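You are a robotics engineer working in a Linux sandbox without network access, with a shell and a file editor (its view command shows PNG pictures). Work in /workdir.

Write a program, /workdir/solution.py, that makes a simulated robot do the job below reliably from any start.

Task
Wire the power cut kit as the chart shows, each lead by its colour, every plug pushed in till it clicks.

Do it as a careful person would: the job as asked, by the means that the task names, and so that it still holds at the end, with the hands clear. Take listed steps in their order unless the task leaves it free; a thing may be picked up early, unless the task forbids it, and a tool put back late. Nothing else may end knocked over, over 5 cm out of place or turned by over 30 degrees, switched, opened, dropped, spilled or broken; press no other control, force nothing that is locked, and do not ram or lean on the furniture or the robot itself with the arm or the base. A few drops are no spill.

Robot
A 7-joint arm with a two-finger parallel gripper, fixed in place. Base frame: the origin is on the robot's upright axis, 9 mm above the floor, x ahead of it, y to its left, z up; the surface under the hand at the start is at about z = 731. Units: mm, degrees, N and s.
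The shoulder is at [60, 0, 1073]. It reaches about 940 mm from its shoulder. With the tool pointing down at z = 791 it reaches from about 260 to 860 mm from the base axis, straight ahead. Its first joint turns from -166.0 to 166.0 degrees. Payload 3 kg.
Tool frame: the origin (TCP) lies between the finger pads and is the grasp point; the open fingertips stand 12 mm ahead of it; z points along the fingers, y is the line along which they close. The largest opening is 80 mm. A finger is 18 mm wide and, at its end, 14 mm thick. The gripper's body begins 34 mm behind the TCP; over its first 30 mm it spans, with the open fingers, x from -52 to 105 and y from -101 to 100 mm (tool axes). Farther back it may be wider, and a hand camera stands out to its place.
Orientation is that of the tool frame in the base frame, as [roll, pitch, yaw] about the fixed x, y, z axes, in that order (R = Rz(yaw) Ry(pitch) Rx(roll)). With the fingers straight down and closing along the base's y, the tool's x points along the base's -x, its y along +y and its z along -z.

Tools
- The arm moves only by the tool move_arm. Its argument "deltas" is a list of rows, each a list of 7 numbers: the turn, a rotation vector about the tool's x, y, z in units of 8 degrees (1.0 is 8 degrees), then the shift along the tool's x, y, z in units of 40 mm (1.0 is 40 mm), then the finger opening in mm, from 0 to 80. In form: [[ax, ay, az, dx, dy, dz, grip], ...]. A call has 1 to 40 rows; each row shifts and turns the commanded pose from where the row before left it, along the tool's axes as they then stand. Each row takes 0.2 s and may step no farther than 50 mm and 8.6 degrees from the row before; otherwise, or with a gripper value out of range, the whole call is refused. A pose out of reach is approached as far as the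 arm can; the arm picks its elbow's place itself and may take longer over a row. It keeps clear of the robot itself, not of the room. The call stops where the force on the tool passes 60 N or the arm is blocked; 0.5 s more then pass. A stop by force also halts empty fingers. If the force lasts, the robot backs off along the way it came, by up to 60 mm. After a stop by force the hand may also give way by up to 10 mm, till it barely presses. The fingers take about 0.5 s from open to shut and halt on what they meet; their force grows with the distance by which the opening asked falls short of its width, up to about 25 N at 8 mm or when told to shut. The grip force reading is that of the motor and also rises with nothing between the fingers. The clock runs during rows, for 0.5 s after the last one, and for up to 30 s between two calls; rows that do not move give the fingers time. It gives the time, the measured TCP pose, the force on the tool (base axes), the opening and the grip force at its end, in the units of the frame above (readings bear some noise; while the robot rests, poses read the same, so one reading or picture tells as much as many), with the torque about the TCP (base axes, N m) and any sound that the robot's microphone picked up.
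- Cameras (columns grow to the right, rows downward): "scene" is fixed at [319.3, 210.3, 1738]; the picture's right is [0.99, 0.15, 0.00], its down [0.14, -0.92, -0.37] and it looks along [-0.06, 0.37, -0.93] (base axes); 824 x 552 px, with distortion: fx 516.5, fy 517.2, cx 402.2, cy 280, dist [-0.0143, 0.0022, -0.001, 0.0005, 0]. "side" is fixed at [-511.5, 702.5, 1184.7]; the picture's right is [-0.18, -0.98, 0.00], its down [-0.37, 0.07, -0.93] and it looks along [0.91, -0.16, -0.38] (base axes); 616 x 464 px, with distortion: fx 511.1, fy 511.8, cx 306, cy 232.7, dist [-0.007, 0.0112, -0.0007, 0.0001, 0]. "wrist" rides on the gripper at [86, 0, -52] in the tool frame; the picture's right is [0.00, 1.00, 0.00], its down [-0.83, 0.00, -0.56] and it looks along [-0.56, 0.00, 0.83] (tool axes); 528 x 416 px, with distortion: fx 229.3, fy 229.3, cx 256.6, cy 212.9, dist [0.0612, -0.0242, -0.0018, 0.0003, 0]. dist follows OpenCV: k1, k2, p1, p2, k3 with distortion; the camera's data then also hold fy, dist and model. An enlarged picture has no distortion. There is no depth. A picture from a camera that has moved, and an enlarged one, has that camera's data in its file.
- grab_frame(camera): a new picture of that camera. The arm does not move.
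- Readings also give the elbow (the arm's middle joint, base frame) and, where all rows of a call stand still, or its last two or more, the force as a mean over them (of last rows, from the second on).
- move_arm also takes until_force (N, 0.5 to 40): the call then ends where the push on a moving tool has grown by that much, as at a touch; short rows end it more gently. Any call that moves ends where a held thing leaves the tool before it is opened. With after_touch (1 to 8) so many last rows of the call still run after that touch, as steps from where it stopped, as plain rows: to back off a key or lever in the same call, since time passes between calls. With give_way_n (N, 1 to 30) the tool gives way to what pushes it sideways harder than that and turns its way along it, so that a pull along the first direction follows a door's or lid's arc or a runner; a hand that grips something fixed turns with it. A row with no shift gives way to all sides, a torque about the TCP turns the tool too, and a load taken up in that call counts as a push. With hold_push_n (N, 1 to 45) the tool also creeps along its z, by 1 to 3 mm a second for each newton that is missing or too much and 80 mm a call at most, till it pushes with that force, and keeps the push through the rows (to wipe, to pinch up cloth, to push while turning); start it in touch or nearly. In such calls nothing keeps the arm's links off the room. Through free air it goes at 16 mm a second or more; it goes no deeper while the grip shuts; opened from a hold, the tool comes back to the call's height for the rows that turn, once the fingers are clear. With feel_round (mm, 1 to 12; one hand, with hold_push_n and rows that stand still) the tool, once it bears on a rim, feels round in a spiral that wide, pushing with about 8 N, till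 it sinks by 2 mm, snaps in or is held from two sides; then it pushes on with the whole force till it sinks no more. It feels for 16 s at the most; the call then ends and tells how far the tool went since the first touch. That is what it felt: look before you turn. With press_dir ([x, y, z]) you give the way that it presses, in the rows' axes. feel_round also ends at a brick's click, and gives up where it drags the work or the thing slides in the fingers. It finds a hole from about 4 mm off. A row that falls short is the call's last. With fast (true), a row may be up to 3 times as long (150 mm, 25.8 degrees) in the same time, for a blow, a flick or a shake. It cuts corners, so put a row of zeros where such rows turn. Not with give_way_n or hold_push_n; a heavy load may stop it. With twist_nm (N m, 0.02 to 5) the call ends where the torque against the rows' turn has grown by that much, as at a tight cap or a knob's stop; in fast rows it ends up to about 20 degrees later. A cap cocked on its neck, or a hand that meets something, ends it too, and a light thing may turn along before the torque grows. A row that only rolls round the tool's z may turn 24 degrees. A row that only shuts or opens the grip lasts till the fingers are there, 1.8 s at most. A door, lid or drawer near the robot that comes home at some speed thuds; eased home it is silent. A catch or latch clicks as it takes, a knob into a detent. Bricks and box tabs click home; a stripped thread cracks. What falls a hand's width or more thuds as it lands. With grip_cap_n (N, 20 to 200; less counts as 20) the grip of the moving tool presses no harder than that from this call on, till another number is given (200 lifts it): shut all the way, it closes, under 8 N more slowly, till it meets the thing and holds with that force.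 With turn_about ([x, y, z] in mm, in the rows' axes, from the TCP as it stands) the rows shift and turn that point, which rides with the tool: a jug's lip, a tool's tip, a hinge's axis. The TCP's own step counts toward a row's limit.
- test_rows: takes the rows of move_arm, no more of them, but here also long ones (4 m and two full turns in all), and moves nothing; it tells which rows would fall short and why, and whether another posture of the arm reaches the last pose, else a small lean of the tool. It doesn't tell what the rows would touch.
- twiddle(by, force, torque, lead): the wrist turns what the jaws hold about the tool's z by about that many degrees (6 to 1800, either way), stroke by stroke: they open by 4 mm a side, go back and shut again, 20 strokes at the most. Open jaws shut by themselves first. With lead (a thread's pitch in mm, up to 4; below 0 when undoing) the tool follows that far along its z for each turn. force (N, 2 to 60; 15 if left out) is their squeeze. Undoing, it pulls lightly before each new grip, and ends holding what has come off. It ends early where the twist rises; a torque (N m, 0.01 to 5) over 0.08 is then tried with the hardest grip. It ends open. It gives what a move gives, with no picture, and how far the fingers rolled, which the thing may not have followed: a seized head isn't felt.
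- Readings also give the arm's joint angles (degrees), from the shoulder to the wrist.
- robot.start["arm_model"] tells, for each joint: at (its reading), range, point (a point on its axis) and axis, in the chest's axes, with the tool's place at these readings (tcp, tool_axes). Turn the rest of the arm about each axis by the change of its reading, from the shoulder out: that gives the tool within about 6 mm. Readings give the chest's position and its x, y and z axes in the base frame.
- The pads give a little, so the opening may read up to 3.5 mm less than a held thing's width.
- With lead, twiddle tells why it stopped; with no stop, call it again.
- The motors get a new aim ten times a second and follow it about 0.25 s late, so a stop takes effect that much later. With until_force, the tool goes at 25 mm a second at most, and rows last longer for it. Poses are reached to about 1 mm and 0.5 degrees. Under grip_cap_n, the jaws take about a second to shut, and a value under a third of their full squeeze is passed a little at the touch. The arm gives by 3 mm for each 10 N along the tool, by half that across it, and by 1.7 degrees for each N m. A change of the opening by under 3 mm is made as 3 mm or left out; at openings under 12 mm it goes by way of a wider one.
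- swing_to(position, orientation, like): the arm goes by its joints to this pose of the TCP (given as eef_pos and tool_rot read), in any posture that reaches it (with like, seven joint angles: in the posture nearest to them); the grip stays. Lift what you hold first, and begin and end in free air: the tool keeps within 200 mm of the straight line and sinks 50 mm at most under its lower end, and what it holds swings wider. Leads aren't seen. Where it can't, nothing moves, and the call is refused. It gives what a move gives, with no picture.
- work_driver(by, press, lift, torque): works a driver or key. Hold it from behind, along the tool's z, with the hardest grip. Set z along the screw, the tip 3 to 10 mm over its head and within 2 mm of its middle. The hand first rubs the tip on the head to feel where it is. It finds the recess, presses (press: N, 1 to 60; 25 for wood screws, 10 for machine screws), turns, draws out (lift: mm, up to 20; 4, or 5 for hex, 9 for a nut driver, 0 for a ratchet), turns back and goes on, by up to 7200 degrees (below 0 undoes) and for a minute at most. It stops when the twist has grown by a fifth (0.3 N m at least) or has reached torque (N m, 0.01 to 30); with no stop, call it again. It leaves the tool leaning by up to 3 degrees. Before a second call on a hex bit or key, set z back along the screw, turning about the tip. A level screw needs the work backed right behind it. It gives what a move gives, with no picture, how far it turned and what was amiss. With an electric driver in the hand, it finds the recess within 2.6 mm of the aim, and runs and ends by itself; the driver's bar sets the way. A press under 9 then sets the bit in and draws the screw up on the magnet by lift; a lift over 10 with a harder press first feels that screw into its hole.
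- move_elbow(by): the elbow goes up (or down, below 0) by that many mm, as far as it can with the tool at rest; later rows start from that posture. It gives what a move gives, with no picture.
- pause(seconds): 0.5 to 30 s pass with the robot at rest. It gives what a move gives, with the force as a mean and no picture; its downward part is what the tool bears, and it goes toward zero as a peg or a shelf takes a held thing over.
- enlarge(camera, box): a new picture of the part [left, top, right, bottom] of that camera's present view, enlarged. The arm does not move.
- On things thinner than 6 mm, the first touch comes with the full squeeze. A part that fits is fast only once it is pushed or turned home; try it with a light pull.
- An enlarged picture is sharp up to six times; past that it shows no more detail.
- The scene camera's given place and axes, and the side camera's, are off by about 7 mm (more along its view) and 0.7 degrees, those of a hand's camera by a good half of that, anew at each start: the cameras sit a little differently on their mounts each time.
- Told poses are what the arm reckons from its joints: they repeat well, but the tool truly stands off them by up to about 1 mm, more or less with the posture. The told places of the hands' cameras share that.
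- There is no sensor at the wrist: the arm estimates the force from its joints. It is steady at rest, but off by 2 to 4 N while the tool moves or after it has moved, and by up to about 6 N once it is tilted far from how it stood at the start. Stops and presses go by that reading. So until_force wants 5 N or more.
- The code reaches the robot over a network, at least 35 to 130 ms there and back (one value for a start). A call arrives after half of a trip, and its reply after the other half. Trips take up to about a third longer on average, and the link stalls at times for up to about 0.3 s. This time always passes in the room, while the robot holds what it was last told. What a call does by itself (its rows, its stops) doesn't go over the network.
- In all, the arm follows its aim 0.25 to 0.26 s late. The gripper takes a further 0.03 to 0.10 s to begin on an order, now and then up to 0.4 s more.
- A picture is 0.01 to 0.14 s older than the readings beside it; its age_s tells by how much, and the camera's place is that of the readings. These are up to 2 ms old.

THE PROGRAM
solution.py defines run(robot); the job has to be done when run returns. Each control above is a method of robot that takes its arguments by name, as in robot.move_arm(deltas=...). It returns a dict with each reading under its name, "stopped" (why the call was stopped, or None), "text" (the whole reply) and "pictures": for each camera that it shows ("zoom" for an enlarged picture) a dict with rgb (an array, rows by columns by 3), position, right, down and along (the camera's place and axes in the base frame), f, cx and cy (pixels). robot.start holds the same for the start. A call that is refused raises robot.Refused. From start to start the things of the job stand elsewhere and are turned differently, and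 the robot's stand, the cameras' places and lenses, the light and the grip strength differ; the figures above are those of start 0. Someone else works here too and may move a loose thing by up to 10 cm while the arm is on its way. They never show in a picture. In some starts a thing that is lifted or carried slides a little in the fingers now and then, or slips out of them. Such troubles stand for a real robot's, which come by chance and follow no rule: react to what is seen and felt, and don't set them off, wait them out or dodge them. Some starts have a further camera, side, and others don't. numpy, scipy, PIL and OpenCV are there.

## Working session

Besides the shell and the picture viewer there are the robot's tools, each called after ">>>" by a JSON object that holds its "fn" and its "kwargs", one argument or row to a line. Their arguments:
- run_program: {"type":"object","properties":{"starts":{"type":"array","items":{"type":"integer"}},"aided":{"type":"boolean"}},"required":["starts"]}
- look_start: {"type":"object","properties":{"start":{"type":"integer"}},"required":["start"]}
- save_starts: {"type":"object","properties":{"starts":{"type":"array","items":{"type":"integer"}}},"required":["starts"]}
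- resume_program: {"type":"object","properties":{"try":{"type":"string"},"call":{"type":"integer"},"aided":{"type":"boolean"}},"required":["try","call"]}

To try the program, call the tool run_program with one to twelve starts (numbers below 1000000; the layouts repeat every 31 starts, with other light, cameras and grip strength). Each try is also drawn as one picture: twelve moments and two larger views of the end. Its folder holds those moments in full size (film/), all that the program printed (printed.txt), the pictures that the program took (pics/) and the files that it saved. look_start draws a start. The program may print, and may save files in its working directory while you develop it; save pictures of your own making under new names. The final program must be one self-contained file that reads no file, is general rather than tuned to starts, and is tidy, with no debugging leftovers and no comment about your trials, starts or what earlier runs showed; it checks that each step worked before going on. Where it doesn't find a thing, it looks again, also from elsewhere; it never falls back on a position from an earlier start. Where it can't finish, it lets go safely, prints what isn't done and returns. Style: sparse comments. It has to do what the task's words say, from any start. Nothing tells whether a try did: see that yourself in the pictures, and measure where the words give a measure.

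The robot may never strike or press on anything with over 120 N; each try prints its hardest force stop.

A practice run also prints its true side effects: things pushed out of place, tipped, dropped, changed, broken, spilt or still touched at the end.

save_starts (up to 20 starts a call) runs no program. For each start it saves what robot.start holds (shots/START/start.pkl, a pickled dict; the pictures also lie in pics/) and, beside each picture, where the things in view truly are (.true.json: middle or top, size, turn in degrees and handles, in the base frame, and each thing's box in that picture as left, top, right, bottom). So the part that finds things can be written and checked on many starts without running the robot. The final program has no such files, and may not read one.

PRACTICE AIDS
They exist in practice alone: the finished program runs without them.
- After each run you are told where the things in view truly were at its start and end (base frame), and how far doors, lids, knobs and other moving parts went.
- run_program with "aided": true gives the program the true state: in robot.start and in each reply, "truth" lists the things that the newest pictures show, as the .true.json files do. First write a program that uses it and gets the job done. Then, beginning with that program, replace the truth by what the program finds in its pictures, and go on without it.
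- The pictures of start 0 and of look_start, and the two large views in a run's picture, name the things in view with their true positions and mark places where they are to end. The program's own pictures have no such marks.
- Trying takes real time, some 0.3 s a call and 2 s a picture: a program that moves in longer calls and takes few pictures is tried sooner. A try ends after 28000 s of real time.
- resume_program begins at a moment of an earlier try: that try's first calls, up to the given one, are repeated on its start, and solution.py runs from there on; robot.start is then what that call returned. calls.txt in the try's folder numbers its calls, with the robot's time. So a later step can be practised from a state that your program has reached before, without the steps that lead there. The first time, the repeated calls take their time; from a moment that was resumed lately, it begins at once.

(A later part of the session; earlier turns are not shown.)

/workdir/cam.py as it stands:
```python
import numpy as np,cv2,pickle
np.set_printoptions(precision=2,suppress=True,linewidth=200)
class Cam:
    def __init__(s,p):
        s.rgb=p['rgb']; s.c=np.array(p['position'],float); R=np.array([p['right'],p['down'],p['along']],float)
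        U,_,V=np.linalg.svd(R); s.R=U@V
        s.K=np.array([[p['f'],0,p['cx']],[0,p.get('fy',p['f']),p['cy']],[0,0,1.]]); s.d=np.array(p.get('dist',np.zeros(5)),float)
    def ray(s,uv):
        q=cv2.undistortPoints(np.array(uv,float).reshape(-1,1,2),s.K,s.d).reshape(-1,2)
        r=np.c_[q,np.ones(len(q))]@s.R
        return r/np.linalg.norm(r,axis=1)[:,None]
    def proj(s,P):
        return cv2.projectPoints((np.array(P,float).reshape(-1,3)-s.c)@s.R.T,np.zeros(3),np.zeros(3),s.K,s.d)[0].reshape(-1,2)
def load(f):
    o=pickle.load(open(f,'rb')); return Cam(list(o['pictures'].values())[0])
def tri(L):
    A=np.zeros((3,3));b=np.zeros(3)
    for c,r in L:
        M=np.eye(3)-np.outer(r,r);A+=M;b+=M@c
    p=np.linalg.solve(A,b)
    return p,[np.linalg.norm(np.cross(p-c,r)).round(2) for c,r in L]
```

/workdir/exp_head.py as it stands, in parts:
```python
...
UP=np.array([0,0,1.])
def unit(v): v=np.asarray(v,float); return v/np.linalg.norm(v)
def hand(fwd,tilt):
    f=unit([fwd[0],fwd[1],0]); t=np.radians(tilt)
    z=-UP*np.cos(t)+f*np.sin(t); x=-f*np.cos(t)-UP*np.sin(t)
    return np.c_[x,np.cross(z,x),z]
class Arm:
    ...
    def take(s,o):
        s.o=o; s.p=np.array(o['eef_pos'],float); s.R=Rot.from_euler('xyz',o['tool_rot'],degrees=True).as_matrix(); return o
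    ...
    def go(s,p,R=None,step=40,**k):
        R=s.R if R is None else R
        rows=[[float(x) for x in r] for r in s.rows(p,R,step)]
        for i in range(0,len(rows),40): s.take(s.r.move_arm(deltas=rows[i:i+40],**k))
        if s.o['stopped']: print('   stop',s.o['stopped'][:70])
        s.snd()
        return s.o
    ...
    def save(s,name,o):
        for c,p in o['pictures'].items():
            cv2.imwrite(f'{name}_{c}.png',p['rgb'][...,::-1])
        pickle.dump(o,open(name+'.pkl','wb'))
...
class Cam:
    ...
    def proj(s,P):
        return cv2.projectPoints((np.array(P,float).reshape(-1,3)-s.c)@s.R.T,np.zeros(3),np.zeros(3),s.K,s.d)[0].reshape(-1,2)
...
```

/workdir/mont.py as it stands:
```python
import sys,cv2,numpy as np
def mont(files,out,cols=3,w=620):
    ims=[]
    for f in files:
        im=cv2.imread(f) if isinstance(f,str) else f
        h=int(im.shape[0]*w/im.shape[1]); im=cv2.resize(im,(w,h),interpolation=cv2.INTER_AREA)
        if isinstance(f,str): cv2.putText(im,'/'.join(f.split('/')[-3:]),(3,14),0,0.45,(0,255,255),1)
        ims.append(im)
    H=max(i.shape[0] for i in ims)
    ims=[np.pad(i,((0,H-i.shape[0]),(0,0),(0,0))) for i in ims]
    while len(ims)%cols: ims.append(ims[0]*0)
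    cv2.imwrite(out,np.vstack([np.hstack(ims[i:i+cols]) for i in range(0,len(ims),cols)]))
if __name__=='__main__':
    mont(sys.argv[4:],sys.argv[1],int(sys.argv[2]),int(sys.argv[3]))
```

View /workdir/v/b.jpg

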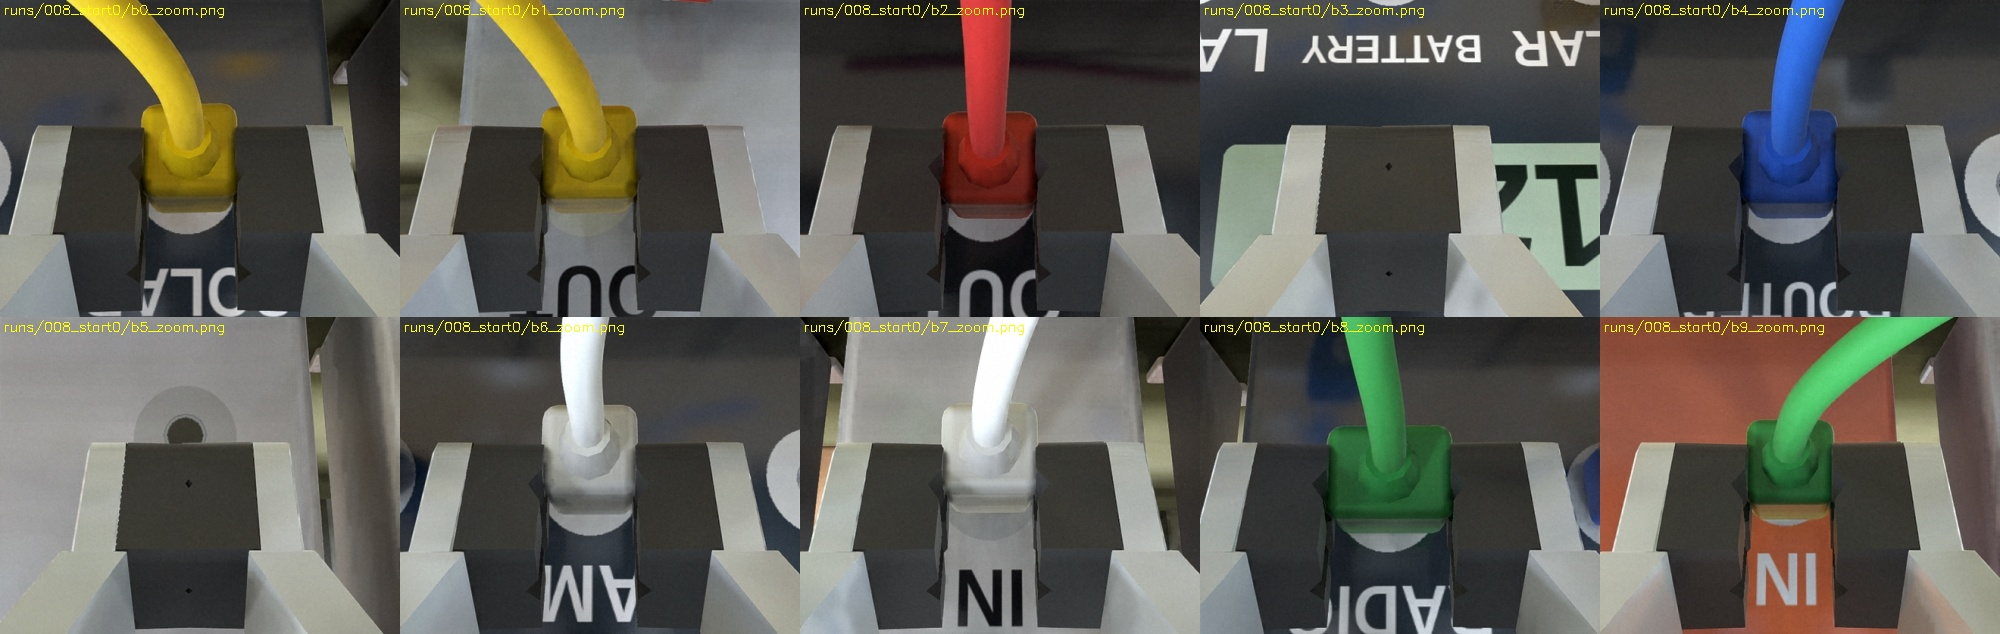

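```bash
cd /workdir; cp exp_head.py solution.py; cat >> solution.py <<'E'
def zoom(robot,cam,name,P,half):
    u,v=cam.proj(P)[0]; h,w=cam.rgb.shape[:2]
    u=np.clip(u,half,w-half); v=np.clip(v,half*h/w,h-half*h/w)
    return robot.enlarge(camera=name,box=[int(u-half),int(v-half*h/w),int(u+half),int(v+half*h/w)])
def run(robot):
    a=Arm(robot); t0=time.time()
    side=Cam(robot.start['pictures']['side'])
    f=unit([0.543,0.84,0]); u=np.array([f[1],-f[0],0])
    hub=np.array([398.6,616.5,731.])-3.5*u+3.5*f
    W=lambda x,y,z: hub+u*x+f*y+UP*z
    L=lambda p: np.array([(p-hub)@u,(p-hub)@f,p[2]-731])
    F=lambda: np.array([a.o['force']@u,a.o['force']@f,a.o['force'][2]])
    G=lambda yaw: np.array([-np.sin(np.radians(yaw)),np.cos(np.radians(yaw)),0])
    n=[0]
    def shot(col,top=False):
        o=robot.grab_frame(camera='wrist') if top else zoom(robot,side,'side',(a.p-f*50)*[1,1,0]+UP*800,130)
        a.save(f'a{n[0]:02d}',o); n[0]+=1
        print(n[0]-1,L(a.p),a.o['opening'],[(L(np.array(t['centre'])).round(),t['yaw']+33,t.get('tilt')) for t in o['truth'] if t['name']==col+' plug'])
    def grip(w): a.grip=w; a.take(robot.move_arm(deltas=[[0,0,0,0,0,0,w]]))
    def pick(q,yaw,back,dyaw=0,tilt=29,z=15.5,w=24):
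        a.grip=w; p=np.array([*q,731+z])-back*G(yaw)
        a.go(p+UP*130-30*f,hand(G(yaw+dyaw),tilt)); a.go(p+UP*30); a.go(p,step=10,until_force=10); grip(0)
    a.go(W(-200,-120,200),hand(f,0))
    pick([27,779],-68,11,20,w=28); shot('red')
    l=L(a.p)
    for z in (70,120,170,220,270):
        a.go(W(l[0],-80,z),hand(f,29),step=15); shot('red')
    a.go(W(-230,-80,270),step=15)
    for z in (170,100,50):
        a.go(W(-230,-80,z),step=15); shot('red')
    a.go(W(-230,-40,17),step=10); grip(24); a.go(a.p+UP*100); a.grip=80; a.go(W(-200,-150,280),hand(f,-10)); shot('red',1)
    pick([171,588],-19,50,-45,0,12.5,30); shot('yellow')
    a.go(a.p+UP*40,step=10); shot('yellow'); shot('yellow',1)
    a.go(a.p-UP*38,step=10); grip(24); a.go(a.p+UP*130)
    pick([497,437],-62,3,35,w=36); shot('green',1)
    l=L(a.p)
    a.go(W(l[0],-80,130),hand(f,29),step=15); shot('green')
    a.go(W(l[0],-80,130),hand(f,-20),step=15); shot('green')
E
```

```text
(no output)
```

>>> {"fn": "run_program", "kwargs": {
  "starts": [0],
  "aided": true
}}

```text
start 0: the program ran to its end; ended at 52 s after 48 calls; force stops 0; side effects: pk green lead a is still touched; picture: runs/009_start0/film.png
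truly, at the start (base frame, mm): yellow lead middle [210.0, 511.0, 733.0]; yellow plug middle [171.0, 588.0, 737.0], turned -19.0 degrees; yellow plug middle [274.0, 617.0, 737.0], turned -16.0 degrees; red lead middle [10.0, 709.0, 733.0]; red plug middle [27.0, 779.0, 737.0], turned -68.0 degrees; red plug middle [126.0, 762.0, 737.0], turned -46.0 degrees; white lead middle [377.0, 452.0, 736.0]; white plug middle [379.0, 553.0, 737.0], turned -31.0 degrees; white plug middle [468.0, 515.0, 737.0], turned -31.0 degrees; blue lead middle [362.0, 454.0, 735.0]; blue plug middle [294.0, 548.0, 737.0], turned 0.0 degrees; blue plug middle [452.0, 542.0, 737.0], turned -20.0 degrees; green lead middle [465.0, 335.0, 733.0]; green plug middle [497.0, 437.0, 737.0], turned -62.0 degrees; green plug middle [590.0, 320.0, 736.0], turned -68.0 degrees
truly, at the end (base frame, mm): yellow lead middle [188.0, 512.0, 733.0]; yellow plug middle [193.0, 579.0, 737.0], turned -53.0 degrees; yellow plug middle [266.0, 605.0, 737.0], turned -28.0 degrees; red lead middle [136.0, 644.0, 735.0]; red plug middle [187.0, 720.0, 738.0], turned -54.0 degrees; red plug middle [119.0, 715.0, 737.0], turned 33.0 degrees; white lead middle [377.0, 452.0, 736.0]; white plug middle [379.0, 553.0, 737.0], turned -31.0 degrees; white plug middle [468.0, 515.0, 737.0], turned -31.0 degrees; blue lead middle [362.0, 454.0, 735.0]; blue plug middle [294.0, 548.0, 737.0], turned 0.0 degrees; blue plug middle [452.0, 542.0, 737.0], turned -20.0 degrees; green lead middle [468.0, 370.0, 802.0]; green plug middle [504.0, 449.0, 853.0], turned -56.0 degrees; green plug middle [583.0, 316.0, 737.0], turned -105.0 degrees; wiring chart middle [560.0, 870.0, 990.0], turned -34.0 degrees
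0 [-402.86  -78.16   14.5 ] 12.3 [(array([-400.,  -65.,    6.]), -17.0, 90), (array([-305.,  -31.,    6.]), -1.0, 90)]
1 [-402.25  -80.03   70.7 ] 12.3 [(array([-402.,  -66.,   62.]), -2.0, 89), (array([-304.,  -32.,    6.]), 4.0, 90)]
2 [-403.12  -80.71  119.6 ] 12.3 [(array([-403.,  -67.,  111.]), -2.0, 90), (array([-300.,  -31.,    8.]), 4.0, 90)]
3 [-403.12  -79.05  170.1 ] 12.3 [(array([-403.,  -65.,  161.]), -2.0, 90), (array([-294.,  -34.,    6.]), -28.0, 90)]
4 [-402.39  -80.    219.8 ] 12.3 [(array([-402.,  -66.,  211.]), -2.0, 89), (array([-297.,  -34.,    9.]), -117.0, 77)]
5 [-403.17  -80.27  269.9 ] 12.3 [(array([-403.,  -66.,  261.]), -2.0, 90), (array([-303.,  -43.,   12.]), -128.0, 60)]
6 [-229.57  -79.51  169.7 ] 12.3 [(array([-230.,  -66.,  160.]), -1.0, 90), (array([-287.,  -67.,    6.]), -102.0, 90)]
7 [-230.2   -80.38  100.3 ] 12.3 [(array([-231.,  -66.,   91.]), -1.0, 90), (array([-287.,  -67.,    6.]), 52.0, 90)]
8 [-229.91  -79.72   50.7 ] 12.3 [(array([-230.,  -66.,   42.]), -1.0, 90), (array([-286.,  -74.,    6.]), 63.0, 90)]
9 [-200.04 -150.79  279.7 ] 80.1 [(array([-230.,  -31.,    7.]), -21.0, 84), (array([-285.,  -73.,    6.]), 66.0, 90)]
10 [-159.3  -199.83   12.1 ] 2.8 [(array([-132., -158.,    6.]), -34.0, 90), (array([-102.,  -82.,    6.]), 5.0, 90)]
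11 [-159.85 -200.07   52.9 ] 2.8 [(array([-136., -156.,   37.]), -37.0, 75), (array([-101.,  -84.,    6.]), 6.0, 90)]
12 [-159.85 -200.07   52.9 ] 2.8 [(array([-136., -156.,   37.]), -37.0, 75), (array([-101.,  -84.,    6.]), 6.0, 90)]
13 [ 181.46 -103.63   15.7 ] 27.4 [(array([ 181., -101.,    6.]), -27.0, 90), (array([ 325., -148.,    5.]), -35.0, 90)]
14 [180.82 -80.35 130.2 ] 27.7 [(array([181., -78., 120.]), -33.0, 90), (array([ 325., -151.,    8.]), -56.0, 90)]
15 [182.6  -80.15 129.9 ] 27.4 [(array([183., -87., 122.]), -23.0, 51), (array([ 321., -156.,    7.]), -72.0, 89)]
```

```bash
cd /workdir; R=runs/009_start0; python3 mont.py v/a.jpg 4 480 $R/a??_*.png
```

```text
(no output)
```

View /workdir/v/a.jpg

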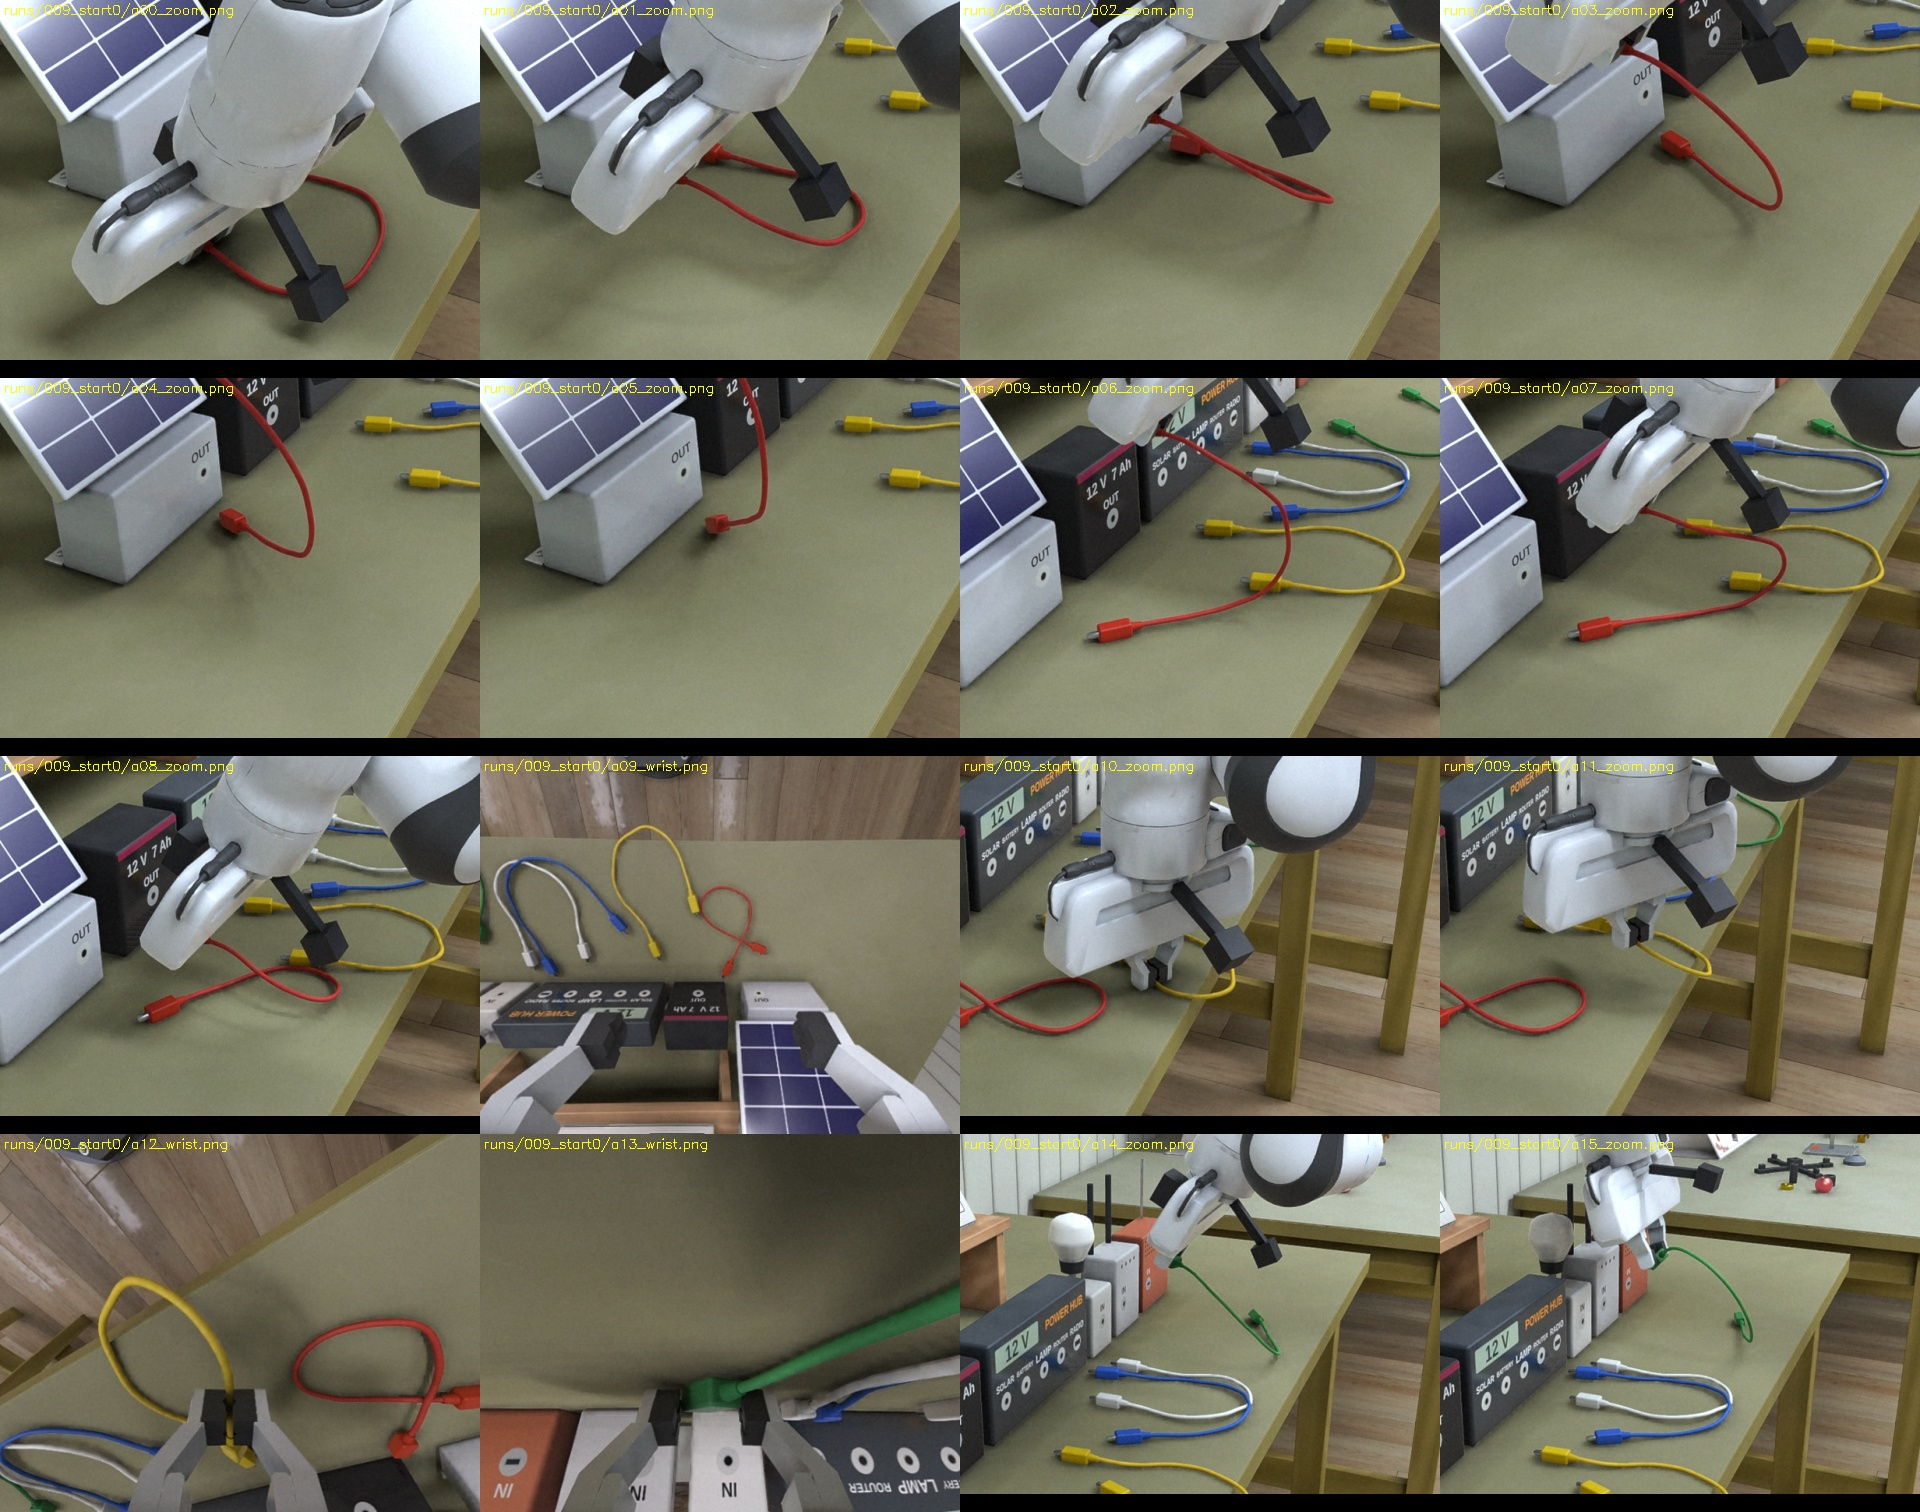

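```bash
cd /workdir
cat > t4.py <<'E'
from cam import *
from mont import mont
import json
def hub_guesses(cam,z=820):
    g=np.arange(-1100,1101,8.)
    X,Y=np.meshgrid(g,g)
    uv=cam.proj(np.dstack([X,Y,X*0+z])).reshape(*X.shape,2).astype(np.float32)
    L=np.log(cam.rgb.max(2).astype(np.float32)+10)
    L=np.minimum(L,np.median(L))
    top=cv2.remap(cv2.GaussianBlur(L,(0,0),1.5),uv,None,cv2.INTER_LINEAR,borderValue=float(L.min()))
    k=np.arange(-20,21)*8.; kx,ky=np.meshgrid(k,k)
    best=np.full(X.shape,-9.);ang=best*0
    for a in np.radians(np.arange(0,360,5)):
        y=kx*np.cos(a)+ky*np.sin(a); x=kx*np.sin(a)-ky*np.cos(a)
        def mean(x0,x1,y0,y1):
            m=((x>=x0)&(x<=x1)&(y>=y0)&(y<=y1)).astype(np.float32); return cv2.filter2D(top,-1,m/m.sum())
        dark=np.maximum(mean(-105,0,0,50),mean(0,105,0,50))
        s=np.minimum(np.minimum(mean(-105,105,-90,-35),mean(125,155,0,50)),mean(-105,105,80,120)+.25)-dark
        r=np.hypot(X,Y)
        s[(r<500)|(r>950)|(X*np.cos(a)+Y*np.sin(a)<.8*r)]=-9
        ang[s>best]=a;best=np.maximum(best,s)
    out=[]
    for _ in range(3):
        i=np.unravel_index(best.argmax(),best.shape); out.append((X[i],Y[i],np.degrees(ang[i]),best[i])); best[np.hypot(X-X[i],Y-Y[i])<150]=-9
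    return np.array(out)
ims=[];W=[]
for s in range(31):
    d=pickle.load(open(f'shots/{s}/start.pkl','rb')); c=Cam(d['pictures']['scene'])
    G=hub_guesses(c); print(s,G[0],G[1:,3],np.hypot(*G[0,:2]).round(),np.degrees(np.arctan2(G[0,1],G[0,0])).round())
    im=c.rgb[...,::-1].copy(); x,y,a,_=G[0]; a=np.radians(a)
    p=c.proj([[x,y,820],[x-100*np.cos(a),y-100*np.sin(a),820]]).astype(int); cv2.line(im,tuple(p[0]),tuple(p[1]),(255,0,255),6); ims.append(im)
    W.append(d['pictures']['wrist']['rgb'][255:375,70:450,::-1])
mont(ims,'v/a.jpg',8,240)
mont([cv2.resize(w,None,fx=2.5,fy=2.5,interpolation=cv2.INTER_CUBIC) for w in W[:6]],'v/b.jpg',2,950)
E
python3 t4.py
```

```text
0 [252.   732.    45.     0.48] [0.48 0.29] 774.0 71.0
1 [492.   636.    60.     0.65] [0.54 0.41] 804.0 52.0
2 [492.   612.    55.     0.83] [0.58 0.36] 785.0 51.0
3 [652.   492.    35.     0.49] [0.37 0.3 ] 817.0 37.0
4 [500.   564.    15.     0.44] [0.41 0.25] 754.0 48.0
5 [556.   428.    35.     0.49] [0.44 0.28] 702.0 38.0
6 [564.   460.    40.     0.76] [0.41 0.38] 728.0 39.0
7 [484.   636.    50.     0.78] [0.57 0.54] 799.0 53.0
8 [484.   580.    35.     0.76] [0.46 0.35] 755.0 50.0
9 [452.   620.    45.     0.84] [0.51 0.44] 767.0 54.0
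10 [636.   452.    40.     0.77] [0.62 0.35] 780.0 35.0
11 [580.   484.    65.     0.49] [0.45 0.38] 755.0 40.0
12 [556.   572.    45.     0.58] [0.48 0.46] 798.0 46.0
13 [460.   572.    55.     0.78] [0.57 0.44] 734.0 51.0
14 [412.   588.    60.     0.58] [0.53 0.37] 718.0 55.0
15 [ 668.   -212.    345.      0.71] [0.56 0.48] 701.0 -18.0
16 [380.   636.    50.     0.69] [0.43 0.35] 741.0 59.0
17 [564.   452.    45.     0.71] [0.66 0.36] 723.0 39.0
18 [460.   580.    45.     0.65] [0.46 0.25] 740.0 52.0
19 [ 604.   -124.    325.      0.71] [0.67 0.58] 617.0 -12.0
20 [708.   204.    10.     0.41] [0.34 0.31] 737.0 16.0
21 [556.   428.    40.     0.57] [0.39 0.39] 702.0 38.0
22 [540.   596.    15.     0.55] [0.51 0.25] 804.0 48.0
23 [508.  636.   55.    0.8] [0.44 0.43] 814.0 51.0
24 [500.   508.    45.     0.72] [0.42 0.34] 713.0 45.0
25 [524.  468.   45.    0.7] [0.63 0.45] 703.0 42.0
26 [484.   500.    45.     0.53] [0.37 0.36] 696.0 46.0
27 [460.   540.    55.     0.63] [0.5  0.36] 709.0 50.0
28 [396.   684.    60.     0.75] [0.43 0.42] 790.0 60.0
29 [468.   540.    50.     0.78] [0.55 0.47] 715.0 49.0
30 [476.   596.    35.     0.64] [0.45 0.42] 763.0 51.0
```

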